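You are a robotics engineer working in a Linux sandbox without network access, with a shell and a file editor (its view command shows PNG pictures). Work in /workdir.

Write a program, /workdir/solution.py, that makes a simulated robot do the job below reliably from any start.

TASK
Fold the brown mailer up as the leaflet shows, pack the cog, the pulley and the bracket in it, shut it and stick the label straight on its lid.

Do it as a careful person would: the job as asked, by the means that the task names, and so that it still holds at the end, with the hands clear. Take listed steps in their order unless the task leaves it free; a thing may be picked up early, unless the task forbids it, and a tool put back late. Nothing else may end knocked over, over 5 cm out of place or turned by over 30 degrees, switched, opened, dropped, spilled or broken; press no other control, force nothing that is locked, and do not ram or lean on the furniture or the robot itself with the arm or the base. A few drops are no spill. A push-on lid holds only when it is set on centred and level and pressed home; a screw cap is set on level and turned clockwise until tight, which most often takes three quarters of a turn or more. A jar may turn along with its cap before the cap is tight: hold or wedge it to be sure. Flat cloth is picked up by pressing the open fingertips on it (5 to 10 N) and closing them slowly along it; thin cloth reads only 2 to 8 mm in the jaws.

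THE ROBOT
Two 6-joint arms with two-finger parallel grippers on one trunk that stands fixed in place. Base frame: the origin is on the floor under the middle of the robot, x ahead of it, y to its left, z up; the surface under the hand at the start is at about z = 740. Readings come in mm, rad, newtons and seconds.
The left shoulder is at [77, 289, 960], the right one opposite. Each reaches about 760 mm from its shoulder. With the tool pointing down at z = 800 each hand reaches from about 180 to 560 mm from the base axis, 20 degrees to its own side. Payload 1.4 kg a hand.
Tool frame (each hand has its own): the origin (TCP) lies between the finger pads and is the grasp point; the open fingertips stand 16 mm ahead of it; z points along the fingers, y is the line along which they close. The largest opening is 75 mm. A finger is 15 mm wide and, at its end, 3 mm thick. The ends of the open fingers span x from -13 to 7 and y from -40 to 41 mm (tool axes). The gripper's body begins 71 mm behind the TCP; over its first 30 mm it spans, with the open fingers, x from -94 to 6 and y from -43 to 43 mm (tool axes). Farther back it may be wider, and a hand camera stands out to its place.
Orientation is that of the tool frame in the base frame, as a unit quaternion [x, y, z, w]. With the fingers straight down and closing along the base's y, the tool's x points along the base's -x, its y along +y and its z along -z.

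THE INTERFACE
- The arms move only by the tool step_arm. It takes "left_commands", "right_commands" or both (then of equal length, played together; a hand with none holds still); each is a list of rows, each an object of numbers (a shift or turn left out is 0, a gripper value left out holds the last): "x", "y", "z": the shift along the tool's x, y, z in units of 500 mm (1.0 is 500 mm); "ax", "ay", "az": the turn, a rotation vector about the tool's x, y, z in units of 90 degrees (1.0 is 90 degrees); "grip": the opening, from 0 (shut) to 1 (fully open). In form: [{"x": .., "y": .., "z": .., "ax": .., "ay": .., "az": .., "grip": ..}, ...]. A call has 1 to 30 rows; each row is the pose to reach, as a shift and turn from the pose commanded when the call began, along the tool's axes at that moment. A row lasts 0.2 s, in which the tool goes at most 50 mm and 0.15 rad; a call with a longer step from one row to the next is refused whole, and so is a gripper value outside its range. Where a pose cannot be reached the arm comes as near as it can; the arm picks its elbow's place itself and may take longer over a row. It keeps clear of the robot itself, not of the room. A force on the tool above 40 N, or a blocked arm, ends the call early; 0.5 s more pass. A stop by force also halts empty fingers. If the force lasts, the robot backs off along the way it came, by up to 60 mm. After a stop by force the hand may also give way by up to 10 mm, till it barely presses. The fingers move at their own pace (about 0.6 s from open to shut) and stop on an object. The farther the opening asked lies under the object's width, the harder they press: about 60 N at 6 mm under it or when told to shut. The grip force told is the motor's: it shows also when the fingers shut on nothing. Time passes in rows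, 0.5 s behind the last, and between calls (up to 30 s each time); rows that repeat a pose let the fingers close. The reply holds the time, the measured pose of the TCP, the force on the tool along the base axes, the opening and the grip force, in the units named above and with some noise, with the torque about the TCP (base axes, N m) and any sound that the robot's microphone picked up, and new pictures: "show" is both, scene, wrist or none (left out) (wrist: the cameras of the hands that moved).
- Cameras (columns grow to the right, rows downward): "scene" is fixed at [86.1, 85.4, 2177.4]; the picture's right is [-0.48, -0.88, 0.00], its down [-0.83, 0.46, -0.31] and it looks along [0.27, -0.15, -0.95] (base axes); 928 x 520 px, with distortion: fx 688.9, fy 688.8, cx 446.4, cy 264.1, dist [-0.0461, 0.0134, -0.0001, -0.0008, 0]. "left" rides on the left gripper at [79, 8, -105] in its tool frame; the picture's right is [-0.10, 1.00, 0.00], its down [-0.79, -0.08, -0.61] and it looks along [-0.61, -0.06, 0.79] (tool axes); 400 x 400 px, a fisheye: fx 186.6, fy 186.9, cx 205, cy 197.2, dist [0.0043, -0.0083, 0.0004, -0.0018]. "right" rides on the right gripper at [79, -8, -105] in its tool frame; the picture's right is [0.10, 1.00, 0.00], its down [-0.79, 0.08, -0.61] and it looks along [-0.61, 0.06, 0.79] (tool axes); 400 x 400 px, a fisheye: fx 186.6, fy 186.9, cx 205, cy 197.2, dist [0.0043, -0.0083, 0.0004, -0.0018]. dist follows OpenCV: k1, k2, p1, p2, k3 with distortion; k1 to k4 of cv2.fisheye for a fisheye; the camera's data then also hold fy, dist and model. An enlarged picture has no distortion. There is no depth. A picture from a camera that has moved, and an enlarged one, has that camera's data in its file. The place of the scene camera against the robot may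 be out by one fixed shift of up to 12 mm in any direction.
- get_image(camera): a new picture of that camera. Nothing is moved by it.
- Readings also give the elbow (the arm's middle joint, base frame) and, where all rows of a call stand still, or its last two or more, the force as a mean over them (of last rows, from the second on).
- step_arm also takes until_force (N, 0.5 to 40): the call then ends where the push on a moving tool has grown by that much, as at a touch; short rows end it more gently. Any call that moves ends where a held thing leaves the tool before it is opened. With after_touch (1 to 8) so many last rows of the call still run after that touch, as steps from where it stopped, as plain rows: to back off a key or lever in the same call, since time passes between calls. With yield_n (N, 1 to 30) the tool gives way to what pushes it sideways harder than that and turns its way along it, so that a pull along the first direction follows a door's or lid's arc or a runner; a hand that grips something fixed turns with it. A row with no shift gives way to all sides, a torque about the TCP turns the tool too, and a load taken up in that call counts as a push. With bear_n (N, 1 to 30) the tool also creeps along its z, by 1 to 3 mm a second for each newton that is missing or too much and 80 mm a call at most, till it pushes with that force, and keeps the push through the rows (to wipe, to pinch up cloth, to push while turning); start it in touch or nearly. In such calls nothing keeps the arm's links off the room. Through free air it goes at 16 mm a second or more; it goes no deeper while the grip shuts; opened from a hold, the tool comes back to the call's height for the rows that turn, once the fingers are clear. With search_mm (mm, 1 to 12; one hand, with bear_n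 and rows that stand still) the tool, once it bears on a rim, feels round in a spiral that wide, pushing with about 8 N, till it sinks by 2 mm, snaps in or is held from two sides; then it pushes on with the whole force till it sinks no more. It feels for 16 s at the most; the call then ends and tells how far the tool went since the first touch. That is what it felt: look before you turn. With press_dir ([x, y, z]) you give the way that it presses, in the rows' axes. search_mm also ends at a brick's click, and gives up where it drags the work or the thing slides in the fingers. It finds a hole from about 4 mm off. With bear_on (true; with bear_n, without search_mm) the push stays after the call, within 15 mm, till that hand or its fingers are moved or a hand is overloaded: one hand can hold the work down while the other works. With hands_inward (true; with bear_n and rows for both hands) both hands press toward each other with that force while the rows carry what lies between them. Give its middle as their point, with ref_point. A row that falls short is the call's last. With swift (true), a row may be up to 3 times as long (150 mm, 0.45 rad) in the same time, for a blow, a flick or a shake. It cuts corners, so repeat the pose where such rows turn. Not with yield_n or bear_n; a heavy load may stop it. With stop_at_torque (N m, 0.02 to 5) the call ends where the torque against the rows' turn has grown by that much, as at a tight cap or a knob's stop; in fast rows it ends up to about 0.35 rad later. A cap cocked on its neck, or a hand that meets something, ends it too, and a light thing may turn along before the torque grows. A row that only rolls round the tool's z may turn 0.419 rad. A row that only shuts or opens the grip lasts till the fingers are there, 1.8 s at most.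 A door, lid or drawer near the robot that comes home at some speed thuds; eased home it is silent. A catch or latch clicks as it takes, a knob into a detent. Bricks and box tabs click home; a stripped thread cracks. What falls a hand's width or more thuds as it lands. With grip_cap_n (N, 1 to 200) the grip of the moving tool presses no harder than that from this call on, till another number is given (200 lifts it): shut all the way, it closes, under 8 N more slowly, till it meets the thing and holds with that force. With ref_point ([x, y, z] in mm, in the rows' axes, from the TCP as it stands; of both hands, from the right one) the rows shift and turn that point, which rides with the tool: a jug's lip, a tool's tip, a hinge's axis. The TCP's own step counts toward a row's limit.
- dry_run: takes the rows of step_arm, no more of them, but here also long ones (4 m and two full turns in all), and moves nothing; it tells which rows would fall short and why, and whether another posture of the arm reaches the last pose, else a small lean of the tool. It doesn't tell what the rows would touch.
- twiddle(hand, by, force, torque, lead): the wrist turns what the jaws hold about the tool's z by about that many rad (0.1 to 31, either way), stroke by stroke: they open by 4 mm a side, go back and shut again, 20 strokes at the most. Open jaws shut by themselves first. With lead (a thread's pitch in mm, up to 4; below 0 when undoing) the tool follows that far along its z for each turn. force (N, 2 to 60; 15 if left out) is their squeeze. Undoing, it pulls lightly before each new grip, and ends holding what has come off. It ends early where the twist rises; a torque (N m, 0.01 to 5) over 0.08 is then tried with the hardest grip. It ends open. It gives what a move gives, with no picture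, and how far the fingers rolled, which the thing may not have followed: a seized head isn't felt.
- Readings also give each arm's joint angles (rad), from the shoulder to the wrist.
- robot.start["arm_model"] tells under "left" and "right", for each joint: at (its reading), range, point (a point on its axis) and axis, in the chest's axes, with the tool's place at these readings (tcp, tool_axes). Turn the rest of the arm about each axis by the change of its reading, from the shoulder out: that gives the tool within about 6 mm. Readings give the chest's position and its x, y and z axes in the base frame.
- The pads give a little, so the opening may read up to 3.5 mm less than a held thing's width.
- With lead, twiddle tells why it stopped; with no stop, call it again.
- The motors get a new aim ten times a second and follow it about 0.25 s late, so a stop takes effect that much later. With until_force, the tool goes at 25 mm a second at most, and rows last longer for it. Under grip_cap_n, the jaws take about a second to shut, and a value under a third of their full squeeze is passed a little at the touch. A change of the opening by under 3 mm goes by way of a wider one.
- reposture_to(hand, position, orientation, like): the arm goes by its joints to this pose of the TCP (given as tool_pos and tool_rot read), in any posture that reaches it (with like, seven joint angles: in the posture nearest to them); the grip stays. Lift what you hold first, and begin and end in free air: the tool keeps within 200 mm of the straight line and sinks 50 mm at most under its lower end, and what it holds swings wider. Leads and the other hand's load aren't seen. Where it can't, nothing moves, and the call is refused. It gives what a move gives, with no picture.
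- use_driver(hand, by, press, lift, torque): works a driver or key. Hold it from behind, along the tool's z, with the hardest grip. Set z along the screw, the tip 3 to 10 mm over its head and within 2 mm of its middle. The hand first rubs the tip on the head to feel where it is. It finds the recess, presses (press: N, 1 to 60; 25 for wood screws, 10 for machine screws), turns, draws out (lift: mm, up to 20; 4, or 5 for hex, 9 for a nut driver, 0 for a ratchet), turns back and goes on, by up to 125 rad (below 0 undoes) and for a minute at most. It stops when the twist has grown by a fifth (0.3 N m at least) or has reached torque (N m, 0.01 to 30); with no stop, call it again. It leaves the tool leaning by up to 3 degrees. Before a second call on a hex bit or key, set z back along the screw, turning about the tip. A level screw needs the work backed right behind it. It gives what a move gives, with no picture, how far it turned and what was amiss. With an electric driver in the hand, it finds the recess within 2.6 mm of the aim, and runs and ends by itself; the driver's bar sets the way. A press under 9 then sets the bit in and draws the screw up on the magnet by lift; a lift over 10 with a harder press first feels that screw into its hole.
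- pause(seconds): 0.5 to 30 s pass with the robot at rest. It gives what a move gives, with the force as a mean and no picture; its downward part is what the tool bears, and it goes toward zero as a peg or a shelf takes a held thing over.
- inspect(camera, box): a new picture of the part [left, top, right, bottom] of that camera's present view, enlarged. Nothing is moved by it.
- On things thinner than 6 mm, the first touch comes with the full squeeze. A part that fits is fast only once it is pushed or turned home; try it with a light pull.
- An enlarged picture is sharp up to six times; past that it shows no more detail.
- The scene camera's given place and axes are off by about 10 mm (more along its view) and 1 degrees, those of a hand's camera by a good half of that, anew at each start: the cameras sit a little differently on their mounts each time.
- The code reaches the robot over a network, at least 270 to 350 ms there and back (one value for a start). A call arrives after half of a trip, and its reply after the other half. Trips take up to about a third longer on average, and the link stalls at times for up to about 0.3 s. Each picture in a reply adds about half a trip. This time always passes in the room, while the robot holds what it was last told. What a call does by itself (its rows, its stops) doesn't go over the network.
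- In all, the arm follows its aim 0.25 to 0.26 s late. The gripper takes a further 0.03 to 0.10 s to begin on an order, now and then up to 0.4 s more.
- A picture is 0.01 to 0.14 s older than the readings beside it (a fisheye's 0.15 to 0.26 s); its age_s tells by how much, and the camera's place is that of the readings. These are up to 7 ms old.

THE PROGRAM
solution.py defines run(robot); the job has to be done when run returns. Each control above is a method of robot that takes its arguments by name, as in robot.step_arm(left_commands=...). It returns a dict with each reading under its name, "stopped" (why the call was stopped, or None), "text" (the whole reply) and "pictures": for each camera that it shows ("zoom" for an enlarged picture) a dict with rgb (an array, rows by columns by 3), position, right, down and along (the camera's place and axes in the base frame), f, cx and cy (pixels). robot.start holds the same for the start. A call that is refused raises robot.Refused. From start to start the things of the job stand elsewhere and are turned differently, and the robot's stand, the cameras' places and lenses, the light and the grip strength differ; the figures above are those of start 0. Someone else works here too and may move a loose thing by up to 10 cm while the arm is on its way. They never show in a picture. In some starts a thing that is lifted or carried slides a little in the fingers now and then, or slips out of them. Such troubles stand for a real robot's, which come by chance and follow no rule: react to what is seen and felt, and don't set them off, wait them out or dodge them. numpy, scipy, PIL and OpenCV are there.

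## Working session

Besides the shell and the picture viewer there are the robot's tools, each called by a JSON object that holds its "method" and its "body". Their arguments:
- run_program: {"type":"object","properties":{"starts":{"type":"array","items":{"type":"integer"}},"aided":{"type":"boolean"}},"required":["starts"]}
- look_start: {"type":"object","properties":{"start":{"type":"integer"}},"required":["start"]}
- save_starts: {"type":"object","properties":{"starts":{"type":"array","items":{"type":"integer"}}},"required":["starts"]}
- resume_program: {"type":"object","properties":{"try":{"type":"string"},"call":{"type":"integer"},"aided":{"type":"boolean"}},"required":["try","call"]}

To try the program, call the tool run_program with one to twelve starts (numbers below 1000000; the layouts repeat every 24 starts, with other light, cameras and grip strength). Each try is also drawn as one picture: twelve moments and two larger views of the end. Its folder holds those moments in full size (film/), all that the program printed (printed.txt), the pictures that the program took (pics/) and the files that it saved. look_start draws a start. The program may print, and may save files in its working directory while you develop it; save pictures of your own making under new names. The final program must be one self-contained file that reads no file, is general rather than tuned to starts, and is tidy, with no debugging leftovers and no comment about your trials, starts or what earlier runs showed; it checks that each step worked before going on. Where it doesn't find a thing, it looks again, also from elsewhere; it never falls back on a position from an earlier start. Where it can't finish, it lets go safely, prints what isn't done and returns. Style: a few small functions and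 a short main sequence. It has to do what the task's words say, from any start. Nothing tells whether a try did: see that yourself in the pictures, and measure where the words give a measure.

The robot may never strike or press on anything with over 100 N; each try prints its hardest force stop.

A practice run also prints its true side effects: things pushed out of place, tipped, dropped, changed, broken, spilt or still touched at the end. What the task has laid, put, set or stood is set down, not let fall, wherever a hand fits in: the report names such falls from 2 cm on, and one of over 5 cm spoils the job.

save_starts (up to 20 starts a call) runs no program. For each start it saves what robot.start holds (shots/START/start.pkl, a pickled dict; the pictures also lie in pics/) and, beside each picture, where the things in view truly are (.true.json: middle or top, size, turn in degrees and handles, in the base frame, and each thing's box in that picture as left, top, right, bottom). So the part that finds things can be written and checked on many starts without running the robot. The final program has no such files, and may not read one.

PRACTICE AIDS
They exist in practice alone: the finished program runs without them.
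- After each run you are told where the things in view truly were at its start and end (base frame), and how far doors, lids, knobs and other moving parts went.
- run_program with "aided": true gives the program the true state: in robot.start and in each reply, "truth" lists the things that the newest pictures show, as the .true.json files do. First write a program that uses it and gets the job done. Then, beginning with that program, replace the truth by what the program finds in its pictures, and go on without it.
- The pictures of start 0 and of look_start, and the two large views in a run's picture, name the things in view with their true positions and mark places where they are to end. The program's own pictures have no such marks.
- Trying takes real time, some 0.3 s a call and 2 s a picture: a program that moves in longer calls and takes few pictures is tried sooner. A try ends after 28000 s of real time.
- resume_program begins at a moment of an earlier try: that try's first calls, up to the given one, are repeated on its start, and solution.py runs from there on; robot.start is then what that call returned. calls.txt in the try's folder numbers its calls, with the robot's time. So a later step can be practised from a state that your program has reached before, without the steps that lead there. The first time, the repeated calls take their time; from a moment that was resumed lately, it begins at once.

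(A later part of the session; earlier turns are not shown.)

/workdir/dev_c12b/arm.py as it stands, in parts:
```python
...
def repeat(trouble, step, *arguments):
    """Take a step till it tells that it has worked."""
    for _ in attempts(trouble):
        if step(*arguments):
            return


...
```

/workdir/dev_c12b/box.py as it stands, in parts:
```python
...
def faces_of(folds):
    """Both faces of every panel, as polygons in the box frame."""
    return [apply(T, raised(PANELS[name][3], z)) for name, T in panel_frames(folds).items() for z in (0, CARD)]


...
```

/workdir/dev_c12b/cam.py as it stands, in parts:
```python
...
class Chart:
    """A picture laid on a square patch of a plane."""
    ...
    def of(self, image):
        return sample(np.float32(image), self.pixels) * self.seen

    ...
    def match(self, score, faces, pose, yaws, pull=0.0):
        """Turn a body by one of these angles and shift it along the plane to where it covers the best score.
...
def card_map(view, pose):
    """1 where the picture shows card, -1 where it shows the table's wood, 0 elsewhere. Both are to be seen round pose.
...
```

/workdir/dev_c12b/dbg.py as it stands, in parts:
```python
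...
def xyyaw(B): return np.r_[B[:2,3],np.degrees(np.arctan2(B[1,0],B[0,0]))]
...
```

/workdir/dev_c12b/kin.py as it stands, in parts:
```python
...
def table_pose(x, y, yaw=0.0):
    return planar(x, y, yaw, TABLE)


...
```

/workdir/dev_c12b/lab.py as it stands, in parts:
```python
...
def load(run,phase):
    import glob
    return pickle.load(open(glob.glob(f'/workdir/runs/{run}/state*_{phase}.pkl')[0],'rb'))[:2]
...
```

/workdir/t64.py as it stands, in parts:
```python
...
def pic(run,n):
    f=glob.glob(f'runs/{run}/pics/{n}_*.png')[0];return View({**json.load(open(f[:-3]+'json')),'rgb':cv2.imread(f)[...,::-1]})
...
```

{"method": "run_program", "body": {"starts": [84,85,86,87,88,89,90,91,92,93,94,95]}}

```text
start 84: the program ran to its end; ended at 1147 s after 561 calls; force stops 0; side effects: none; picture: runs/107_start84/film.png
truly, at the start (base frame, mm): brown mailer middle [514.0, -51.0, 741.0], turned 88.0 degrees; cog middle [449.0, 238.0, 748.0], turned 11.0 degrees; brown mailer inside top [510.0, -51.0, 743.0], turned 88.0 degrees; pulley middle [515.0, 289.0, 748.0], turned -12.0 degrees; bracket middle [366.0, 318.0, 748.0], turned 96.0 degrees; label middle [650.0, -249.0, 815.0], turned -82.0 degrees; brown mailer left lid wing middle [342.0, -153.0, 741.0], turned to 0.0 degrees (shut 90.0, open 0.0); brown mailer left inner wall middle [508.0, -252.0, 741.0], turned to -0.0 degrees (shut 90.0, open 0.0); brown mailer left back ear middle [427.0, -161.0, 741.0], turned to 0.0 degrees (shut 90.0, open 0.0); brown mailer left wall top middle [509.0, -216.0, 741.0], turned to -0.0 degrees (shut 90.0, open 0.0); brown mailer left outer wall middle [510.0, -178.0, 741.0], turned to -0.0 degrees (shut 90.0, open 0.0)
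truly, at the end (base frame, mm): brown mailer middle [408.0, 31.0, 741.0], turned -90.0 degrees; cog middle [410.0, -11.0, 751.0], turned 19.0 degrees; brown mailer inside top [412.0, 31.0, 743.0], turned -90.0 degrees; pulley middle [438.0, 30.0, 751.0], turned -10.0 degrees; bracket middle [403.0, 75.0, 751.0], turned 97.0 degrees; label middle [412.0, 10.0, 809.0], turned -90.0 degrees
truly, parts that move: brown mailer left lid wing turns from 90 (shut) to 0 (open) degrees: 0 at the start, -1.5 to 166.3 on the way, 89.1 at the end; brown mailer left inner wall turns from 90 (shut) to 0 (open) degrees: -0 at the start, -0.1 to 117.7 on the way, 89.5 at the end; brown mailer left back ear turns from 90 (shut) to 0 (open) degrees: 0 at the start, -7 to 154.6 on the way, 89.5 at the end; brown mailer left wall top turns from 90 (shut) to 0 (open) degrees: -0 at the start, -0 to 94.9 on the way, 89.9 at the end; brown mailer left outer wall turns from 90 (shut) to 0 (open) degrees: -0 at the start, -1 to 90.1 on the way, 89.6 at the end; brown mailer right back ear turns from 90 (shut) to 0 (open) degrees: 0 at the start, -17.5 to 148.5 on the way, 89.5 at the end; brown mailer right wall top turns from 90 (shut) to 0 (open) degrees: -0 at the start, -0 to 90.9 on the way, 87.1 at the end; brown mailer right inner wall turns from 90 (shut) to 0 (open) degrees: -0 at the start, -0.1 to 121.5 on the way, 92.3 at the end
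The mailer is folded, packed, shut and labelled.

start 85: the program ran to its end; ended at 1128 s after 559 calls; force stops 0; side effects: none; picture: runs/107_start85/film.png
truly, at the start (base frame, mm): brown mailer middle [449.0, 54.0, 741.0], turned 170.0 degrees; cog middle [214.0, 297.0, 748.0], turned -83.0 degrees; brown mailer inside top [448.0, 50.0, 743.0], turned 170.0 degrees; pulley middle [497.0, 253.0, 748.0], turned 46.0 degrees; bracket middle [240.0, 381.0, 748.0], turned 137.0 degrees; label middle [438.0, -410.0, 815.0], turned -90.0 degrees; brown mailer right lid wing middle [315.0, -94.0, 741.0], turned to 0.0 degrees (shut 90.0, open 0.0); brown mailer right front ear middle [352.0, 156.0, 741.0], turned to -0.0 degrees (shut 90.0, open 0.0); brown mailer right back ear middle [324.0, -9.0, 741.0], turned to 0.0 degrees (shut 90.0, open 0.0); brown mailer right wall top middle [287.0, 82.0, 741.0], turned to -0.0 degrees (shut 90.0, open 0.0); brown mailer right outer wall middle [323.0, 76.0, 741.0], turned to -0.0 degrees (shut 90.0, open 0.0); brown mailer right inner wall middle [251.0, 89.0, 741.0], turned to -0.0 degrees (shut 90.0, open 0.0); brown mailer front wall middle [464.0, 138.0, 741.0], turned to 0.0 degrees (shut 90.0, open 0.0); brown mailer lid middle [420.0, -113.0, 741.0], turned to -0.0 degrees (shut 90.0, open 0.0); brown mailer back wall middle [434.0, -30.0, 741.0], turned to -0.0 degrees (shut 90.0, open 0.0); brown mailer tuck flap middle [406.0, -192.0, 741.0], turned to -0.0 degrees (shut 90.0, open 0.0)
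truly, at the end (base frame, mm): brown mailer middle [405.0, 30.0, 741.0], turned -89.0 degrees; cog middle [408.0, -14.0, 751.0], turned -90.0 degrees; brown mailer inside top [409.0, 30.0, 743.0], turned -89.0 degrees; pulley middle [434.0, 30.0, 751.0], turned 46.0 degrees; bracket middle [393.0, 74.0, 751.0], turned 100.0 degrees; label middle [405.0, 10.0, 809.0], turned -89.0 degrees; label feeder middle [481.0, -410.0, 777.0], turned -90.0 degrees
truly, parts that move: brown mailer right lid wing turns from 90 (shut) to 0 (open) degrees: 0 at the start, -2.8 to 165.8 on the way, 89.1 at the end; brown mailer right front ear turns from 90 (shut) to 0 (open) degrees: -0 at the start, -32.6 to 172 on the way, 89.5 at the end; brown mailer right back ear turns from 90 (shut) to 0 (open) degrees: 0 at the start, -17.3 to 152.2 on the way, 89.5 at the end; brown mailer right wall top turns from 90 (shut) to 0 (open) degrees: -0 at the start, -0.1 to 90.9 on the way, 86.6 at the end; brown mailer right outer wall turns from 90 (shut) to 0 (open) degrees: -0 at the start, -0.1 to 90.3 on the way, 89.6 at the end; brown mailer right inner wall turns from 90 (shut) to 0 (open) degrees: -0 at the start, -0.1 to 118.8 on the way, 92.8 at the end; brown mailer front wall turns from 90 (shut) to 0 (open) degrees: 0 at the start, 0 to 149 on the way, 85.8 at the end; brown mailer lid turns from 90 (shut) to 0 (open) degrees: -0 at the start, -2.7 to 91.6 on the way, 91.5 at the end
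The mailer is folded, packed, shut and labelled.

start 86: the program ran to its end; ended at 1137 s after 538 calls; force stops 0; side effects: none; picture: runs/107_start86/film.png
truly, at the start (base frame, mm): brown mailer middle [342.0, 29.0, 741.0], turned -108.0 degrees; cog middle [511.0, 156.0, 748.0], turned -55.0 degrees; brown mailer inside top [346.0, 28.0, 743.0], turned -108.0 degrees; pulley middle [432.0, 298.0, 748.0], turned 138.0 degrees; bracket middle [541.0, 264.0, 748.0], turned -125.0 degrees; label middle [510.0, -414.0, 815.0], turned -96.0 degrees; brown mailer right outer wall middle [302.0, -92.0, 741.0], turned to -0.0 degrees (shut 90.0, open 0.0); brown mailer left inner wall middle [406.0, 220.0, 741.0], turned to -0.0 degrees (shut 90.0, open 0.0); brown mailer right wall top middle [290.0, -127.0, 741.0], turned to -0.0 degrees (shut 90.0, open 0.0); brown mailer right back ear middle [387.0, -104.0, 741.0], turned to 0.0 degrees (shut 90.0, open 0.0); brown mailer left wall top middle [395.0, 186.0, 741.0], turned to -0.0 degrees (shut 90.0, open 0.0); brown mailer right inner wall middle [279.0, -162.0, 741.0], turned to -0.0 degrees (shut 90.0, open 0.0); brown mailer right front ear middle [227.0, -51.0, 741.0], turned to -0.0 degrees (shut 90.0, open 0.0); brown mailer left outer wall middle [383.0, 150.0, 741.0], turned to -0.0 degrees (shut 90.0, open 0.0); brown mailer left front ear middle [298.0, 163.0, 741.0], turned to -0.0 degrees (shut 90.0, open 0.0); brown mailer back wall middle [424.0, 2.0, 741.0], turned to -0.0 degrees (shut 90.0, open 0.0)
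truly, at the end (base frame, mm): brown mailer middle [402.0, 28.0, 741.0], turned -90.0 degrees; cog middle [402.0, -17.0, 751.0], turned -53.0 degrees; brown mailer inside top [406.0, 28.0, 743.0], turned -90.0 degrees; pulley middle [432.0, 22.0, 751.0], turned 132.0 degrees; bracket middle [421.0, 70.0, 751.0], turned -87.0 degrees; label middle [407.0, 7.0, 809.0], turned -90.0 degrees; label feeder middle [552.0, -419.0, 777.0], turned -96.0 degrees
truly, parts that move: brown mailer right outer wall turns from 90 (shut) to 0 (open) degrees: -0 at the start, -0.1 to 90 on the way, 89.6 at the end; brown mailer left inner wall turns from 90 (shut) to 0 (open) degrees: -0 at the start, -0.1 to 116.2 on the way, 89.1 at the end; brown mailer right wall top turns from 90 (shut) to 0 (open) degrees: -0 at the start, -0 to 91 on the way, 87.5 at the end; brown mailer right back ear turns from 90 (shut) to 0 (open) degrees: 0 at the start, -18.6 to 150.2 on the way, 89.5 at the end; brown mailer left wall top turns from 90 (shut) to 0 (open) degrees: -0 at the start, -0 to 94.5 on the way, 90.3 at the end; brown mailer right inner wall turns from 90 (shut) to 0 (open) degrees: -0 at the start, -0.1 to 113.6 on the way, 91.9 at the end; brown mailer right front ear turns from 90 (shut) to 0 (open) degrees: -0 at the start, -33.3 to 172 on the way, 89.5 at the end; brown mailer left outer wall turns from 90 (shut) to 0 (open) degrees: -0 at the start, -1.2 to 90.1 on the way, 89.6 at the end
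The mailer is folded, packed, shut and labelled.

start 87: the program ran to its end; ended at 20 s after 15 calls; force stops 0; side effects: none; picture: runs/107_start87/film.png
truly, at the start (base frame, mm): brown mailer middle [440.0, 85.0, 741.0], turned 75.0 degrees; cog middle [484.0, 491.0, 748.0], turned 59.0 degrees; brown mailer inside top [437.0, 86.0, 743.0], turned 75.0 degrees; pulley middle [592.0, 281.0, 748.0], turned 159.0 degrees; bracket middle [433.0, 369.0, 748.0], turned -175.0 degrees; label middle [543.0, -345.0, 815.0], turned -90.0 degrees; brown mailer left back ear middle [329.0, -2.0, 741.0], turned to 0.0 degrees (shut 90.0, open 0.0); brown mailer left lid wing middle [249.0, 26.0, 741.0], turned to 0.0 degrees (shut 90.0, open 0.0); brown mailer right lid wing middle [306.0, 233.0, 741.0], turned to 0.0 degrees (shut 90.0, open 0.0); brown mailer right back ear middle [389.0, 215.0, 741.0], turned to 0.0 degrees (shut 90.0, open 0.0); brown mailer left wall top middle [397.0, -74.0, 741.0], turned to -0.0 degrees (shut 90.0, open 0.0); brown mailer left inner wall middle [387.0, -110.0, 741.0], turned to -0.0 degrees (shut 90.0, open 0.0); brown mailer left outer wall middle [407.0, -38.0, 741.0], turned to -0.0 degrees (shut 90.0, open 0.0); brown mailer lid middle [277.0, 130.0, 741.0], turned to -0.0 degrees (shut 90.0, open 0.0); brown mailer back wall middle [358.0, 107.0, 741.0], turned to -0.0 degrees (shut 90.0, open 0.0); brown mailer tuck flap middle [200.0, 151.0, 741.0], turned to -0.0 degrees (shut 90.0, open 0.0)
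truly, at the end (base frame, mm): brown mailer middle [440.0, 85.0, 741.0], turned 75.0 degrees; cog middle [484.0, 491.0, 748.0], turned 59.0 degrees; brown mailer inside top [437.0, 86.0, 743.0], turned 75.0 degrees; pulley middle [592.0, 281.0, 748.0], turned 159.0 degrees; bracket middle [433.0, 369.0, 748.0], turned -175.0 degrees; label middle [543.0, -345.0, 815.0], turned -90.0 degrees; brown mailer right lid wing middle [306.0, 233.0, 741.0], turned to 0.0 degrees (shut 90.0, open 0.0)
truly, parts that move: brown mailer left back ear turns from 90 (shut) to 0 (open) degrees: 0 at the start, 0 to 0 on the way, 0 at the end; brown mailer left lid wing turns from 90 (shut) to 0 (open) degrees: 0 at the start, 0 to 0 on the way, 0 at the end; brown mailer right lid wing turns from 90 (shut) to 0 (open) degrees: 0 at the start, 0 to 0 on the way, 0 at the end; brown mailer right back ear turns from 90 (shut) to 0 (open) degrees: 0 at the start, 0 to 0 on the way, 0 at the end; brown mailer left wall top turns from 90 (shut) to 0 (open) degrees: -0 at the start, -0 to -0 on the way, -0 at the end; brown mailer left inner wall turns from 90 (shut) to 0 (open) degrees: -0 at the start, -0 to -0 on the way, -0 at the end; brown mailer left outer wall turns from 90 (shut) to 0 (open) degrees: -0 at the start, -0 to -0 on the way, -0 at the end; brown mailer lid turns from 90 (shut) to 0 (open) degrees: -0 at the start, -0 to -0 on the way, -0 at the end
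Looking again: the flat mailer is not to be seen.
Looking again: the flat mailer is not to be seen.
Looking again: the flat mailer is not to be seen.
Stopped because the flat mailer cannot be measured. Not done: finding the things; laying the flat mailer ready; creasing the front and back walls; standing them up; rolling and locking the right wall; rolling and locking the left wall; packing the pulley, the cog and the bracket; folding the flaps of the lid; shutting the lid; sticking the label on.

start 88: the program ran to its end; ended at 1041 s after 520 calls; force stops 0; side effects: none; picture: runs/107_start88/film.png
truly, at the start (base frame, mm): brown mailer middle [458.0, 58.0, 741.0], turned -92.0 degrees; cog middle [418.0, 403.0, 748.0], turned 28.0 degrees; brown mailer inside top [462.0, 58.0, 743.0], turned -92.0 degrees; pulley middle [625.0, 269.0, 748.0], turned -12.0 degrees; bracket middle [310.0, 348.0, 748.0], turned 162.0 degrees; label middle [567.0, -311.0, 815.0], turned -91.0 degrees; brown mailer right front ear middle [371.0, -51.0, 741.0], turned to -0.0 degrees (shut 90.0, open 0.0); brown mailer left inner wall middle [465.0, 259.0, 741.0], turned to -0.0 degrees (shut 90.0, open 0.0); brown mailer front wall middle [373.0, 61.0, 741.0], turned to 0.0 degrees (shut 90.0, open 0.0); brown mailer left front ear middle [378.0, 174.0, 741.0], turned to -0.0 degrees (shut 90.0, open 0.0); brown mailer left wall top middle [464.0, 223.0, 741.0], turned to -0.0 degrees (shut 90.0, open 0.0); brown mailer left outer wall middle [463.0, 186.0, 741.0], turned to -0.0 degrees (shut 90.0, open 0.0); brown mailer right outer wall middle [454.0, -69.0, 741.0], turned to -0.0 degrees (shut 90.0, open 0.0); brown mailer right wall top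 middle [453.0, -106.0, 741.0], turned to -0.0 degrees (shut 90.0, open 0.0); brown mailer right inner wall middle [452.0, -143.0, 741.0], turned to -0.0 degrees (shut 90.0, open 0.0); brown mailer left back ear middle [546.0, 168.0, 741.0], turned to 0.0 degrees (shut 90.0, open 0.0)
truly, at the end (base frame, mm): brown mailer middle [428.0, 96.0, 741.0], turned -90.0 degrees; cog middle [432.0, 50.0, 751.0], turned 0.0 degrees; brown mailer inside top [432.0, 96.0, 743.0], turned -90.0 degrees; pulley middle [457.0, 93.0, 751.0], turned -18.0 degrees; label middle [434.0, 74.0, 809.0], turned -90.0 degrees
truly, parts that move: brown mailer right front ear turns from 90 (shut) to 0 (open) degrees: -0 at the start, -32 to 172 on the way, 89.5 at the end; brown mailer left inner wall turns from 90 (shut) to 0 (open) degrees: -0 at the start, -0.1 to 119.7 on the way, 89 at the end; brown mailer front wall turns from 90 (shut) to 0 (open) degrees: 0 at the start, 0 to 149 on the way, 88.2 at the end; brown mailer left front ear turns from 90 (shut) to 0 (open) degrees: -0 at the start, -32 to 172 on the way, 89.4 at the end; brown mailer left wall top turns from 90 (shut) to 0 (open) degrees: -0 at the start, -0 to 94.1 on the way, 90.4 at the end; brown mailer left outer wall turns from 90 (shut) to 0 (open) degrees: -0 at the start, -0.1 to 90.3 on the way, 89.6 at the end; brown mailer right outer wall turns from 90 (shut) to 0 (open) degrees: -0 at the start, -0.1 to 90.4 on the way, 89.6 at the end; brown mailer right wall top turns from 90 (shut) to 0 (open) degrees: -0 at the start, -0 to 92.4 on the way, 89.2 at the end
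The mailer is folded, packed, shut and labelled.

start 89: the program ran to its end; ended at 1160 s after 570 calls; force stops 0; side effects: none; picture: runs/107_start89/film.png
truly, at the start (base frame, mm): brown mailer middle [487.0, -11.0, 741.0], turned 135.0 degrees; cog middle [646.0, 313.0, 748.0], turned 61.0 degrees; brown mailer inside top [484.0, -14.0, 743.0], turned 135.0 degrees; pulley middle [651.0, 72.0, 748.0], turned -144.0 degrees; bracket middle [528.0, 234.0, 748.0], turned 118.0 degrees; label middle [559.0, -288.0, 815.0], turned -113.0 degrees; brown mailer tuck flap middle [310.0, -188.0, 741.0], turned to -0.0 degrees (shut 90.0, open 0.0); brown mailer lid middle [367.0, -131.0, 741.0], turned to -0.0 degrees (shut 90.0, open 0.0); brown mailer right inner wall middle [345.0, 131.0, 741.0], turned to -0.0 degrees (shut 90.0, open 0.0); brown mailer right lid wing middle [292.0, -55.0, 741.0], turned to 0.0 degrees (shut 90.0, open 0.0); brown mailer right wall top middle [370.0, 105.0, 741.0], turned to -0.0 degrees (shut 90.0, open 0.0); brown mailer right outer wall middle [397.0, 79.0, 741.0], turned to -0.0 degrees (shut 90.0, open 0.0); brown mailer back wall middle [426.0, -72.0, 741.0], turned to -0.0 degrees (shut 90.0, open 0.0); brown mailer right front ear middle [467.0, 128.0, 741.0], turned to -0.0 degrees (shut 90.0, open 0.0); brown mailer right back ear middle [348.0, 9.0, 741.0], turned to 0.0 degrees (shut 90.0, open 0.0); brown mailer left lid wing middle [443.0, -207.0, 741.0], turned to 0.0 degrees (shut 90.0, open 0.0)
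truly, at the end (base frame, mm): brown mailer middle [403.0, 88.0, 741.0], turned -89.0 degrees; cog middle [405.0, 44.0, 751.0], turned 44.0 degrees; brown mailer inside top [407.0, 88.0, 743.0], turned -89.0 degrees; pulley middle [435.0, 87.0, 751.0], turned -127.0 degrees; bracket middle [392.0, 128.0, 751.0], turned 108.0 degrees; label middle [405.0, 67.0, 809.0], turned -89.0 degrees
truly, parts that move: brown mailer tuck flap turns from 90 (shut) to 0 (open) degrees: -0 at the start, -0 to 122.8 on the way, 88 at the end; brown mailer lid turns from 90 (shut) to 0 (open) degrees: -0 at the start, -2.2 to 91.6 on the way, 91.5 at the end; brown mailer right inner wall turns from 90 (shut) to 0 (open) degrees: -0 at the start, -0.2 to 121.5 on the way, 92.9 at the end; brown mailer right lid wing turns from 90 (shut) to 0 (open) degrees: 0 at the start, -1.2 to 164.6 on the way, 89.1 at the end; brown mailer right wall top turns from 90 (shut) to 0 (open) degrees: -0 at the start, -0 to 90 on the way, 86.5 at the end; brown mailer right outer wall turns from 90 (shut) to 0 (open) degrees: -0 at the start, -0.1 to 90.1 on the way, 89.6 at the end; brown mailer back wall turns from 90 (shut) to 0 (open) degrees: -0 at the start, -0.3 to 145.2 on the way, 91.1 at the end; brown mailer right front ear turns from 90 (shut) to 0 (open) degrees: -0 at the start, -34 to 172 on the way, 89.4 at the end
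The mailer is folded, packed, shut and labelled.

start 90: the program ran to its end; ended at 1086 s after 533 calls; force stops 0; side effects: none; picture: runs/107_start90/film.png
truly, at the start (base frame, mm): brown mailer middle [351.0, -30.0, 741.0], turned -117.0 degrees; cog middle [558.0, 113.0, 748.0], turned 124.0 degrees; brown mailer inside top [355.0, -31.0, 743.0], turned -117.0 degrees; pulley middle [380.0, 403.0, 748.0], turned -40.0 degrees; bracket middle [302.0, 190.0, 748.0], turned 40.0 degrees; label middle [412.0, -425.0, 815.0], turned -112.0 degrees; brown mailer left front ear middle [327.0, 109.0, 741.0], turned to -0.0 degrees (shut 90.0, open 0.0); brown mailer right outer wall middle [294.0, -143.0, 741.0], turned to -0.0 degrees (shut 90.0, open 0.0); brown mailer right wall top middle [277.0, -177.0, 741.0], turned to -0.0 degrees (shut 90.0, open 0.0); brown mailer right back ear middle [376.0, -168.0, 741.0], turned to 0.0 degrees (shut 90.0, open 0.0); brown mailer right inner wall middle [261.0, -209.0, 741.0], turned to -0.0 degrees (shut 90.0, open 0.0); brown mailer right front ear middle [226.0, -92.0, 741.0], turned to -0.0 degrees (shut 90.0, open 0.0); brown mailer left outer wall middle [409.0, 84.0, 741.0], turned to -0.0 degrees (shut 90.0, open 0.0); brown mailer left wall top middle [426.0, 118.0, 741.0], turned to -0.0 degrees (shut 90.0, open 0.0); brown mailer left inner wall middle [442.0, 150.0, 741.0], turned to -0.0 degrees (shut 90.0, open 0.0); brown mailer front wall middle [275.0, 9.0, 741.0], turned to 0.0 degrees (shut 90.0, open 0.0)
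truly, at the end (base frame, mm): brown mailer middle [411.0, 29.0, 741.0], turned -90.0 degrees; cog middle [414.0, -17.0, 751.0], turned 132.0 degrees; brown mailer inside top [415.0, 29.0, 743.0], turned -90.0 degrees; pulley middle [442.0, 25.0, 751.0], turned -53.0 degrees; bracket middle [403.0, 71.0, 751.0], turned 99.0 degrees; label middle [416.0, 8.0, 809.0], turned -90.0 degrees; label feeder middle [452.0, -441.0, 777.0], turned -112.0 degrees
truly, parts that move: brown mailer left front ear turns from 90 (shut) to 0 (open) degrees: -0 at the start, -33.1 to 172 on the way, 89.4 at the end; brown mailer right outer wall turns from 90 (shut) to 0 (open) degrees: -0 at the start, -0.1 to 90.3 on the way, 89.6 at the end; brown mailer right wall top turns from 90 (shut) to 0 (open) degrees: -0 at the start, -0 to 90.3 on the way, 87.4 at the end; brown mailer right back ear turns from 90 (shut) to 0 (open) degrees: 0 at the start, -16.8 to 146.1 on the way, 89.5 at the end; brown mailer right inner wall turns from 90 (shut) to 0 (open) degrees: -0 at the start, -0.1 to 118.3 on the way, 91.9 at the end; brown mailer right front ear turns from 90 (shut) to 0 (open) degrees: -0 at the start, -33.1 to 172 on the way, 89.6 at the end; brown mailer left outer wall turns from 90 (shut) to 0 (open) degrees: -0 at the start, -0.8 to 90.4 on the way, 89.6 at the end; brown mailer left wall top turns from 90 (shut) to 0 (open) degrees: -0 at the start, -0 to 94.9 on the way, 90.4 at the end
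The mailer is folded, packed, shut and labelled.

start 91: the program ran to its end; ended at 1158 s after 573 calls; force stops 0; side effects: none; picture: runs/107_start91/film.png
truly, at the start (base frame, mm): brown mailer middle [437.0, 35.0, 741.0], turned 114.0 degrees; cog middle [518.0, 377.0, 748.0], turned 43.0 degrees; brown mailer inside top [434.0, 34.0, 743.0], turned 114.0 degrees; pulley middle [558.0, 257.0, 748.0], turned 147.0 degrees; bracket middle [497.0, 276.0, 748.0], turned 88.0 degrees; label middle [417.0, -362.0, 815.0], turned -83.0 degrees; brown mailer lid middle [282.0, -32.0, 741.0], turned to -0.0 degrees (shut 90.0, open 0.0); brown mailer tuck flap middle [208.0, -64.0, 741.0], turned to -0.0 degrees (shut 90.0, open 0.0); brown mailer left lid wing middle [325.0, -130.0, 741.0], turned to 0.0 degrees (shut 90.0, open 0.0); brown mailer back wall middle [359.0, 1.0, 741.0], turned to -0.0 degrees (shut 90.0, open 0.0); brown mailer right lid wing middle [240.0, 66.0, 741.0], turned to 0.0 degrees (shut 90.0, open 0.0); brown mailer left back ear middle [405.0, -102.0, 741.0], turned to 0.0 degrees (shut 90.0, open 0.0); brown mailer right back ear middle [315.0, 105.0, 741.0], turned to 0.0 degrees (shut 90.0, open 0.0); brown mailer left outer wall middle [488.0, -82.0, 741.0], turned to -0.0 degrees (shut 90.0, open 0.0); brown mailer right outer wall middle [386.0, 152.0, 741.0], turned to -0.0 degrees (shut 90.0, open 0.0); brown mailer left wall top middle [503.0, -116.0, 741.0], turned to -0.0 degrees (shut 90.0, open 0.0)
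truly, at the end (base frame, mm): brown mailer middle [403.0, 64.0, 741.0], turned -90.0 degrees; cog middle [408.0, 18.0, 751.0], turned -1.0 degrees; brown mailer inside top [407.0, 64.0, 743.0], turned -90.0 degrees; pulley middle [434.0, 59.0, 751.0], turned 145.0 degrees; bracket middle [396.0, 105.0, 751.0], turned 103.0 degrees; label middle [403.0, 43.0, 809.0], turned -90.0 degrees; label feeder middle [459.0, -357.0, 777.0], turned -83.0 degrees
truly, parts that move: brown mailer lid turns from 90 (shut) to 0 (open) degrees: -0 at the start, -2.6 to 91.5 on the way, 91.5 at the end; brown mailer tuck flap turns from 90 (shut) to 0 (open) degrees: -0 at the start, -0.1 to 121.3 on the way, 88.1 at the end; brown mailer left lid wing turns from 90 (shut) to 0 (open) degrees: 0 at the start, -1.5 to 165.9 on the way, 89.1 at the end; brown mailer back wall turns from 90 (shut) to 0 (open) degrees: -0 at the start, -0.3 to 144.8 on the way, 91.1 at the end; brown mailer right lid wing turns from 90 (shut) to 0 (open) degrees: 0 at the start, -1.5 to 166.6 on the way, 89.1 at the end; brown mailer left back ear turns from 90 (shut) to 0 (open) degrees: 0 at the start, -6.3 to 152.1 on the way, 89.5 at the end; brown mailer right back ear turns from 90 (shut) to 0 (open) degrees: 0 at the start, -18.6 to 155.6 on the way, 89.5 at the end; brown mailer left outer wall turns from 90 (shut) to 0 (open) degrees: -0 at the start, -0.5 to 90.4 on the way, 89.6 at the end
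The mailer is folded, packed, shut and labelled.

start 92: the program ran to its end; ended at 1104 s after 546 calls; force stops 0; side effects: none; picture: runs/107_start92/film.png
truly, at the start (base frame, mm): brown mailer middle [525.0, 20.0, 742.0], turned 123.0 degrees; cog middle [507.0, 291.0, 748.0], turned 149.0 degrees; brown mailer inside top [522.0, 17.0, 743.0], turned 123.0 degrees; pulley middle [298.0, 190.0, 748.0], turned -169.0 degrees; bracket middle [283.0, 410.0, 748.0], turned 4.0 degrees; label middle [344.0, -419.0, 815.0], turned -116.0 degrees; label feeder middle [383.0, -438.0, 777.0], turned -116.0 degrees; brown mailer right inner wall middle [417.0, 189.0, 742.0], turned to 0.0 degrees (shut 90.0, open 0.0); brown mailer right wall top middle [437.0, 159.0, 741.0], turned to 0.0 degrees (shut 90.0, open 0.0); brown mailer right outer wall middle [457.0, 127.0, 741.0], turned to -0.0 degrees (shut 90.0, open 0.0); brown mailer right back ear middle [394.0, 69.0, 742.0], turned to -0.0 degrees (shut 90.0, open 0.0); brown mailer right lid wing middle [325.0, 19.0, 742.0], turned to 0.1 degrees (shut 90.0, open 0.0); brown mailer right front ear middle [536.0, 160.0, 742.0], turned to -0.0 degrees (shut 90.0, open 0.0); brown mailer back wall middle [453.0, -26.0, 741.0], turned to 0.0 degrees (shut 90.0, open 0.0); brown mailer lid middle [382.0, -72.0, 742.0], turned to 0.0 degrees (shut 90.0, open 0.0); brown mailer front wall middle [597.0, 65.0, 742.0], turned to -0.0 degrees (shut 90.0, open 0.0)
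truly, at the end (base frame, mm): brown mailer middle [427.0, 39.0, 741.0], turned -89.0 degrees; cog middle [434.0, -7.0, 751.0], turned 130.0 degrees; brown mailer inside top [431.0, 39.0, 743.0], turned -89.0 degrees; pulley middle [457.0, 38.0, 751.0], turned -145.0 degrees; label middle [427.0, 20.0, 809.0], turned -89.0 degrees; label feeder middle [383.0, -438.0, 777.0], turned -116.0 degrees
truly, parts that move: brown mailer right inner wall turns from 90 (shut) to 0 (open) degrees: 0 at the start, -0.1 to 123.1 on the way, 93.2 at the end; brown mailer right wall top turns from 90 (shut) to 0 (open) degrees: 0 at the start, 0 to 90.5 on the way, 86.2 at the end; brown mailer right outer wall turns from 90 (shut) to 0 (open) degrees: -0 at the start, -0.1 to 90.3 on the way, 89.6 at the end; brown mailer right back ear turns from 90 (shut) to 0 (open) degrees: -0 at the start, -16.4 to 145.5 on the way, 89.5 at the end; brown mailer right lid wing turns from 90 (shut) to 0 (open) degrees: 0.1 at the start, 0.1 to 165.8 on the way, 89.9 at the end; brown mailer right front ear turns from 90 (shut) to 0 (open) degrees: -0 at the start, -32.8 to 172 on the way, 89.4 at the end; brown mailer back wall turns from 90 (shut) to 0 (open) degrees: 0 at the start, -1.7 to 144.7 on the way, 91.1 at the end; brown mailer lid turns from 90 (shut) to 0 (open) degrees: 0 at the start, -2.4 to 91.8 on the way, 91.5 at the end
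The mailer is folded, packed, shut and labelled.

start 93: the program ran to its end; ended at 1075 s after 525 calls; force stops 0; side effects: none; picture: runs/107_start93/film.png
truly, at the start (base frame, mm): brown mailer middle [497.0, -53.0, 741.0], turned 11.0 degrees; cog middle [587.0, 398.0, 748.0], turned -176.0 degrees; brown mailer inside top [496.0, -49.0, 743.0], turned 11.0 degrees; pulley middle [577.0, 224.0, 748.0], turned 125.0 degrees; bracket middle [421.0, 369.0, 748.0], turned -121.0 degrees; label middle [545.0, -365.0, 815.0], turned -92.0 degrees; brown mailer left lid wing middle [361.0, 93.0, 741.0], turned to 0.0 degrees (shut 90.0, open 0.0); brown mailer tuck flap middle [451.0, 192.0, 741.0], turned to -0.0 degrees (shut 90.0, open 0.0); brown mailer left back ear middle [371.0, 9.0, 741.0], turned to 0.0 degrees (shut 90.0, open 0.0); brown mailer lid middle [466.0, 113.0, 741.0], turned to -0.0 degrees (shut 90.0, open 0.0); brown mailer back wall middle [481.0, 31.0, 741.0], turned to -0.0 degrees (shut 90.0, open 0.0); brown mailer left wall top middle [335.0, -84.0, 741.0], turned to -0.0 degrees (shut 90.0, open 0.0); brown mailer left outer wall middle [372.0, -77.0, 741.0], turned to -0.0 degrees (shut 90.0, open 0.0); brown mailer left inner wall middle [299.0, -90.0, 741.0], turned to -0.0 degrees (shut 90.0, open 0.0); label feeder middle [588.0, -366.0, 777.0], turned -92.0 degrees; brown mailer left front ear middle [402.0, -157.0, 741.0], turned to -0.0 degrees (shut 90.0, open 0.0)
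truly, at the end (base frame, mm): brown mailer middle [402.0, 37.0, 741.0], turned -90.0 degrees; cog middle [408.0, -12.0, 751.0], turned -176.0 degrees; brown mailer inside top [406.0, 37.0, 743.0], turned -90.0 degrees; pulley middle [431.0, 42.0, 751.0], turned 140.0 degrees; bracket middle [421.0, 81.0, 751.0], turned -74.0 degrees; label middle [403.0, 16.0, 809.0], turned -89.0 degrees
truly, parts that move: brown mailer left lid wing turns from 90 (shut) to 0 (open) degrees: 0 at the start, -1.4 to 166.1 on the way, 89.1 at the end; brown mailer tuck flap turns from 90 (shut) to 0 (open) degrees: -0 at the start, -0.1 to 120.2 on the way, 88 at the end; brown mailer left back ear turns from 90 (shut) to 0 (open) degrees: 0 at the start, -6.8 to 152 on the way, 89.5 at the end; brown mailer lid turns from 90 (shut) to 0 (open) degrees: -0 at the start, -2.6 to 91.9 on the way, 91.6 at the end; brown mailer back wall turns from 90 (shut) to 0 (open) degrees: -0 at the start, -0.3 to 145.3 on the way, 91.1 at the end; brown mailer left wall top turns from 90 (shut) to 0 (open) degrees: -0 at the start, -0.1 to 94.9 on the way, 89.5 at the end; brown mailer left outer wall turns from 90 (shut) to 0 (open) degrees: -0 at the start, -0.7 to 90.3 on the way, 89.6 at the end; brown mailer left inner wall turns from 90 (shut) to 0 (open) degrees: -0 at the start, -0.1 to 121.6 on the way, 89.8 at the end
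The mailer is folded, packed, shut and labelled.

start 94: the program ran to its end; ended at 1061 s after 535 calls; force stops 0; side effects: none; picture: runs/107_start94/film.png
truly, at the start (base frame, mm): brown mailer middle [536.0, 82.0, 741.0], turned 143.0 degrees; cog middle [551.0, 510.0, 748.0], turned 37.0 degrees; brown mailer inside top [534.0, 79.0, 743.0], turned 143.0 degrees; pulley middle [325.0, 352.0, 748.0], turned -128.0 degrees; bracket middle [612.0, 414.0, 748.0], turned 67.0 degrees; label middle [538.0, -260.0, 815.0], turned -90.0 degrees; brown mailer right inner wall middle [374.0, 202.0, 741.0], turned to -0.0 degrees (shut 90.0, open 0.0); brown mailer right wall top middle [404.0, 180.0, 741.0], turned to -0.0 degrees (shut 90.0, open 0.0); brown mailer right outer wall middle [434.0, 158.0, 741.0], turned to -0.0 degrees (shut 90.0, open 0.0); brown mailer tuck flap middle [387.0, -119.0, 741.0], turned to -0.0 degrees (shut 90.0, open 0.0); label feeder middle [581.0, -260.0, 777.0], turned -90.0 degrees; brown mailer right front ear middle [496.0, 216.0, 741.0], turned to -0.0 degrees (shut 90.0, open 0.0); brown mailer right back ear middle [395.0, 82.0, 741.0], turned to 0.0 degrees (shut 90.0, open 0.0); brown mailer right lid wing middle [349.0, 10.0, 741.0], turned to 0.0 degrees (shut 90.0, open 0.0); brown mailer left lid wing middle [521.0, -118.0, 741.0], turned to 0.0 degrees (shut 90.0, open 0.0); brown mailer lid middle [435.0, -54.0, 741.0], turned to -0.0 degrees (shut 90.0, open 0.0)
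truly, at the end (base frame, mm): brown mailer middle [381.0, 130.0, 741.0], turned -90.0 degrees; cog middle [385.0, 86.0, 751.0], turned 14.0 degrees; brown mailer inside top [385.0, 130.0, 743.0], turned -90.0 degrees; bracket middle [373.0, 172.0, 751.0], turned 96.0 degrees; label middle [374.0, 103.0, 809.0], turned -85.0 degrees; brown mailer left wall top middle [381.0, 220.0, 809.0], turned to 90.7 degrees (shut 90.0, open 0.0); brown mailer left front ear middle [350.0, 220.0, 776.0], turned to 89.4 degrees (shut 90.0, open 0.0); brown mailer left outer wall middle [381.0, 223.0, 776.0], turned to 89.6 degrees (shut 90.0, open 0.0)
truly, parts that move: brown mailer right inner wall turns from 90 (shut) to 0 (open) degrees: -0 at the start, -0 to 115.8 on the way, 92.9 at the end; brown mailer right wall top turns from 90 (shut) to 0 (open) degrees: -0 at the start, -0.1 to 89.9 on the way, 86.5 at the end; brown mailer right outer wall turns from 90 (shut) to 0 (open) degrees: -0 at the start, -0.1 to 90.4 on the way, 89.6 at the end; brown mailer tuck flap turns from 90 (shut) to 0 (open) degrees: -0 at the start, -0.1 to 123 on the way, 88 at the end; brown mailer right front ear turns from 90 (shut) to 0 (open) degrees: -0 at the start, -35.5 to 172 on the way, 89.4 at the end; brown mailer right back ear turns from 90 (shut) to 0 (open) degrees: 0 at the start, -17.2 to 153 on the way, 89.5 at the end; brown mailer right lid wing turns from 90 (shut) to 0 (open) degrees: 0 at the start, 0 to 165.9 on the way, 89.1 at the end; brown mailer left lid wing turns from 90 (shut) to 0 (open) degrees: 0 at the start, -3.5 to 166.1 on the way, 89.1 at the end
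The mailer is folded, packed, shut and labelled.

start 95: the program ran to its end; ended at 1096 s after 545 calls; force stops 0; side effects: none; picture: runs/107_start95/film.png
truly, at the start (base frame, mm): brown mailer middle [361.0, -120.0, 741.0], turned -79.0 degrees; cog middle [357.0, 314.0, 748.0], turned -80.0 degrees; brown mailer inside top [365.0, -120.0, 743.0], turned -79.0 degrees; pulley middle [433.0, 158.0, 748.0], turned 104.0 degrees; bracket middle [540.0, 93.0, 748.0], turned -122.0 degrees; label middle [369.0, -443.0, 815.0], turned -100.0 degrees; brown mailer right outer wall middle [385.0, -246.0, 741.0], turned to -0.0 degrees (shut 90.0, open 0.0); brown mailer front wall middle [277.0, -136.0, 741.0], turned to 0.0 degrees (shut 90.0, open 0.0); brown mailer right front ear middle [299.0, -247.0, 741.0], turned to -0.0 degrees (shut 90.0, open 0.0); brown mailer left inner wall middle [323.0, 77.0, 741.0], turned to -0.0 degrees (shut 90.0, open 0.0); brown mailer back wall middle [445.0, -104.0, 741.0], turned to -0.0 degrees (shut 90.0, open 0.0); brown mailer left wall top middle [330.0, 41.0, 741.0], turned to -0.0 degrees (shut 90.0, open 0.0); brown mailer right wall top middle [392.0, -282.0, 741.0], turned to -0.0 degrees (shut 90.0, open 0.0); brown mailer right back ear middle [464.0, -215.0, 741.0], turned to 0.0 degrees (shut 90.0, open 0.0); brown mailer left outer wall middle [337.0, 5.0, 741.0], turned to -0.0 degrees (shut 90.0, open 0.0); brown mailer right inner wall middle [398.0, -318.0, 741.0], turned to -0.0 degrees (shut 90.0, open 0.0)
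truly, at the end (base frame, mm): brown mailer middle [403.0, 31.0, 741.0], turned -90.0 degrees; cog middle [407.0, -13.0, 751.0], turned -96.0 degrees; brown mailer inside top [407.0, 31.0, 743.0], turned -90.0 degrees; pulley middle [434.0, 33.0, 751.0], turned 119.0 degrees; bracket middle [422.0, 81.0, 751.0], turned -79.0 degrees; label middle [407.0, 10.0, 809.0], turned -91.0 degrees; label feeder middle [412.0, -450.0, 777.0], turned -100.0 degrees
truly, parts that move: brown mailer right outer wall turns from 90 (shut) to 0 (open) degrees: -0 at the start, -0.1 to 90.2 on the way, 89.6 at the end; brown mailer front wall turns from 90 (shut) to 0 (open) degrees: 0 at the start, 0 to 150.7 on the way, 84.3 at the end; brown mailer right front ear turns from 90 (shut) to 0 (open) degrees: -0 at the start, -39.8 to 172 on the way, 89.5 at the end; brown mailer left inner wall turns from 90 (shut) to 0 (open) degrees: -0 at the start, -0.1 to 120.6 on the way, 89.4 at the end; brown mailer back wall turns from 90 (shut) to 0 (open) degrees: -0 at the start, -1.6 to 145 on the way, 91.1 at the end; brown mailer left wall top turns from 90 (shut) to 0 (open) degrees: -0 at the start, -0 to 93.8 on the way, 90 at the end; brown mailer right wall top turns from 90 (shut) to 0 (open) degrees: -0 at the start, -0 to 89.8 on the way, 86.5 at the end; brown mailer right back ear turns from 90 (shut) to 0 (open) degrees: 0 at the start, -19.2 to 149.3 on the way, 89.5 at the end
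The mailer is folded, packed, shut and labelled.
```

```bash
cd /workdir; grep -n "def card_map" -A22 dev/*.py | cut -d- -f3-; grep -n "def chroma" -A8 dev/cam.py | cut -d- -f2-; grep -n "^class Chart" -A34 dev/cam.py | cut -d- -f2-; ls runs/107_start87/pics; cat > t69.py <<'E'
from t64 import *
n=int(sorted(glob.glob('runs/107_start87/pics/*scene.png'))[-1].split('/')[-1].split('_')[0])
v=pic('107_start87',f'{n:03d}');m=table_pose(470,0);c=card_map(v,m);ch=Chart(v,m,500,5)
b,mean=ch.match(ch.of(c),faces_of({}),m,range(0,360,3));print(xyyaw(b),mean)
cv2.imwrite('v/m.png',np.vstack([np.uint8(v.rgb)[...,::-1],np.repeat(np.uint8(np.clip(c*127+128,0,255))[...,None],3,2)]))
E
python t69.py
```

```text
dev/cam.py:118:def card_map(view, pose):
    """1 where the picture shows card, -1 where it shows the table's wood, 0 elsewhere. Both are to be seen round pose.
    The wood is the redder of the two, and the only one so bright that its red may clip."""
    red, yellow = np.moveaxis(view.chroma(), -1, 0)
    hue, warmth, chart = red - 0.6 * yellow, red + yellow, Chart(view, pose, 280, 3)
    light = cv2.GaussianBlur(view.rgb[..., 0], (0, 0), 0.8)
    near = (chart.of(warmth) > 0.25) & (chart.of(light) > 70)
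    unclipped = chart.of(hue)[near & (chart.of(light) < 240)]
    if len(unclipped) < 200:
        return np.zeros_like(hue)
    hue = np.where(light > 243, np.maximum(hue, np.percentile(unclipped, 15) + 0.09), hue)
    hues = chart.of(hue)[near]
    card, wood = np.percentile(hues, (4, 90))
    for _ in range(4):
        card, wood = np.median(hues[hues < (card + wood) / 2]), np.median(hues[hues >= (card + wood) / 2])
    excess = (card + wood) / 2 - hue
    warm = (warmth > 0.62 * np.median(chart.of(warmth)[near])) & (np.abs(excess) < 0.2) & (light > 30)
    return np.float32(np.clip(excess / (0.3 * (wood - card)), -1, 1) * warm)


def outline_in(view, card, pose, folds, reach):
    """The mailer's outline against the table: for each point its panel, its place on the flat blank, the pixel where
    it shows within reach of where it should, and the direction across the edge there."""
39:    def chroma(self, blur=0.8):
        log = np.log(cv2.GaussianBlur(self.rgb, (0, 0), blur) + 4)
        return log[..., :2] - log[..., 1:]


def sample(image, pixels):
    return cv2.remap(image, np.float32(pixels), None, cv2.INTER_LINEAR, borderMode=cv2.BORDER_REPLICATE)


79:class Chart:
    """A picture laid on a square patch of a plane."""

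    def __init__(self, view, plane, radius, cell):
        self.plane, self.cell, self.middle = plane, cell, int(radius / cell)
        ticks = np.arange(-self.middle, self.middle + 1) * cell
        self.points = apply(plane, np.stack(np.meshgrid(ticks, ticks, 0), -1)[:, :, 0])
        self.pixels = view.project(self.points)
        self.seen = view.holds(self.pixels)
        self.eye = apply(inverse(plane), view.pose[:3, 3])

    def of(self, image):
        return sample(np.float32(image), self.pixels) * self.seen

    def cells(self, points):
        rays = apply(inverse(self.plane), points) - self.eye
        return (self.eye - rays * self.eye[2] / rays[..., 2:])[..., :2] / self.cell + self.middle

    def cover(self, faces, pose):
        return paint([self.cells(apply(pose, face)) for face in faces], self.seen.shape)

    def match(self, score, faces, pose, yaws, pull=0.0):
        """Turn a body by one of these angles and shift it along the plane to where it covers the best score.
        Gives that pose and the mean score. Each mm and degree away from the given pose costs pull."""
        best = (-np.inf, pose)
        for yaw in yaws:
            turned = pose @ frame(turn(EZ, yaw))
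            polygons = [self.cells(apply(turned, face)) for face in faces]
            corner = np.floor(np.vstack(polygons).min(0))
            stencil = paint([p - corner for p in polygons], np.int32(np.vstack(polygons).max(0) - corner + 2)[::-1])
            pad = max(stencil.shape) // 2
            means = cv2.matchTemplate(np.pad(score, pad), np.float32(stencil / stencil.sum()), cv2.TM_CCORR)
            shifts = (np.dstack(np.indices(means.shape)[::-1]) - pad - corner) * self.cell
            means = means - pull * (np.linalg.norm(shifts, axis=-1) + abs(yaw))
            if means.max() > best[0]:
000_left.json
000_left.png
000_right.json
000_right.png
000_scene.json
000_scene.png
003_scene.json
003_scene.png
004_scene.json
004_scene.png
005_scene.json
005_scene.png
[410.  65.  75.] 0.26581302285194397
```

View /workdir/v/m.png

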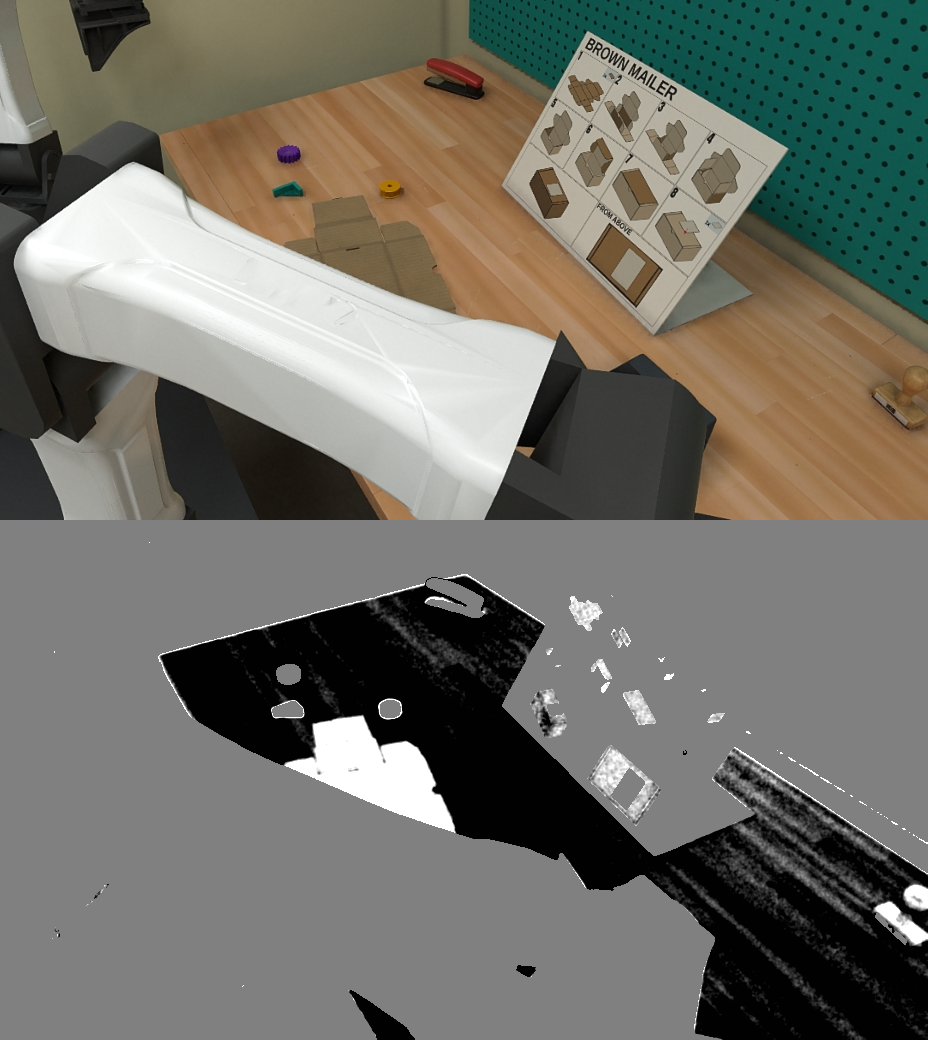

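```bash
cd /workdir; cat > t70.py <<'E'
import glob,json,re,numpy as np
P={}
for f in glob.glob('runs/*/pics/000_scene.json')+glob.glob('shots/*/pics/000_scene.json'):
    n=int(re.findall(r'(\d+)/pics',f)[0]);j=json.load(open(f));P[n]=(j['position'],j['f'],j['along'])
print(len(P),sorted(P))
A=np.array([P[n][0] for n in P]);print(np.percentile(A,[0,2,10,50,90,98,100],axis=0).round())
for n in sorted(P,key=lambda n:P[n][0][2])[:10]: print(n,np.round(P[n][0]),round(P[n][1]),np.round(P[n][2],2))
E
python t70.py; grep -n "def park" -B3 -A22 dev/calib.py | cut -d- -f2-
```

```text
93 [0, 1, 2, 3, 4, 5, 6, 7, 8, 9, 10, 11, 12, 13, 14, 15, 16, 17, 18, 19, 20, 21, 22, 23, 24, 25, 26, 28, 29, 30, 31, 32, 33, 34, 35, 36, 37, 44, 45, 46, 48, 51, 52, 53, 58, 59, 60, 61, 62, 63, 64, 65, 66, 67, 68, 69, 71, 72, 73, 74, 75, 76, 77, 78, 79, 80, 81, 82, 83, 84, 85, 86, 87, 88, 89, 90, 91, 92, 93, 94, 95, 996, 997, 998, 999, 1000, 1001, 1002, 1003, 1004, 1005, 1006, 1007]
[[ -51. -912. 1432.]
 [ -27. -488. 1695.]
 [  96. -321. 1746.]
 [ 215.    4. 1808.]
 [ 348.  298. 2118.]
 [ 384.  455. 2178.]
 [ 457.  710. 2183.]]
87 [ 134. -622. 1432.] 689 [ 0.39  0.64 -0.66]
33 [ 457.  710. 1654.] 484 [ 0.03 -0.61 -0.79]
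86 [ 114.    5. 1703.] 541 [ 0.3  -0.09 -0.95]
31 [ 203.  138. 1724.] 491 [ 0.25 -0.27 -0.93]
17 [ 340. -206. 1724.] 470 [ 0.21  0.21 -0.96]
73 [ 175.  -68. 1727.] 524 [ 0.21  0.05 -0.98]
25 [ 186.   11. 1731.] 516 [ 0.18  0.04 -0.98]
1 [ 195.  -71. 1731.] 513 [ 0.16  0.   -0.99]
89 [ 325.  109. 1742.] 563 [ 0.27 -0.09 -0.96]
79 [ 230.   43. 1746.] 385 [ 0.1  -0.15 -0.98]
    return np.diag([-hand.side, 1, 1, 1]) @ pose @ np.diag([1, -hand.side, 1, 1])


81:def park(rig, hand):
    rig.jump(hand, posture((200, 560 * hand.side, TABLE + 240), 180))


VIEWPOINTS = [
    posture((170, 0, 110), -90), posture((150, -40, 100), -90, 42, -30), posture((50, -70, 100), -90, 38, 10),
    posture((-20, 0, 110), -82, 12, -43), posture((50, -40, 100), 0, 30, 10), pointing((110, 55, 110), 165, 50, 100),
    posture((55, 110, 80), 0, 35), pointing((120, 55, 90), 168, 36, -40), pointing((110, -40, 80), 175, 48, -25),
    posture((170, 20, 90), -90, -20, -40), posture((70, -50, 70), -75, 22, -22), posture((85, 0, 60), -90, 35),
]


def calibrate(rig, blank, count):
    """Look at the flat blank from several postures to learn where hands and cameras truly are. Gives its pose."""
    sights = {hand: [] for hand in rig.hands}
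    place = table_pose(*np.clip(blank[:2, 3], (380, -30), (430, 70)), -90)
    before = rig.scene_view(surroundings(blank, {}))
    place_camera(before, blank)
    for hand in rig.hands:
        rig.move(hand, Step(grip=OPEN))
        for pose in VIEWPOINTS:
            if len(sights[hand]) == count:
                break
```

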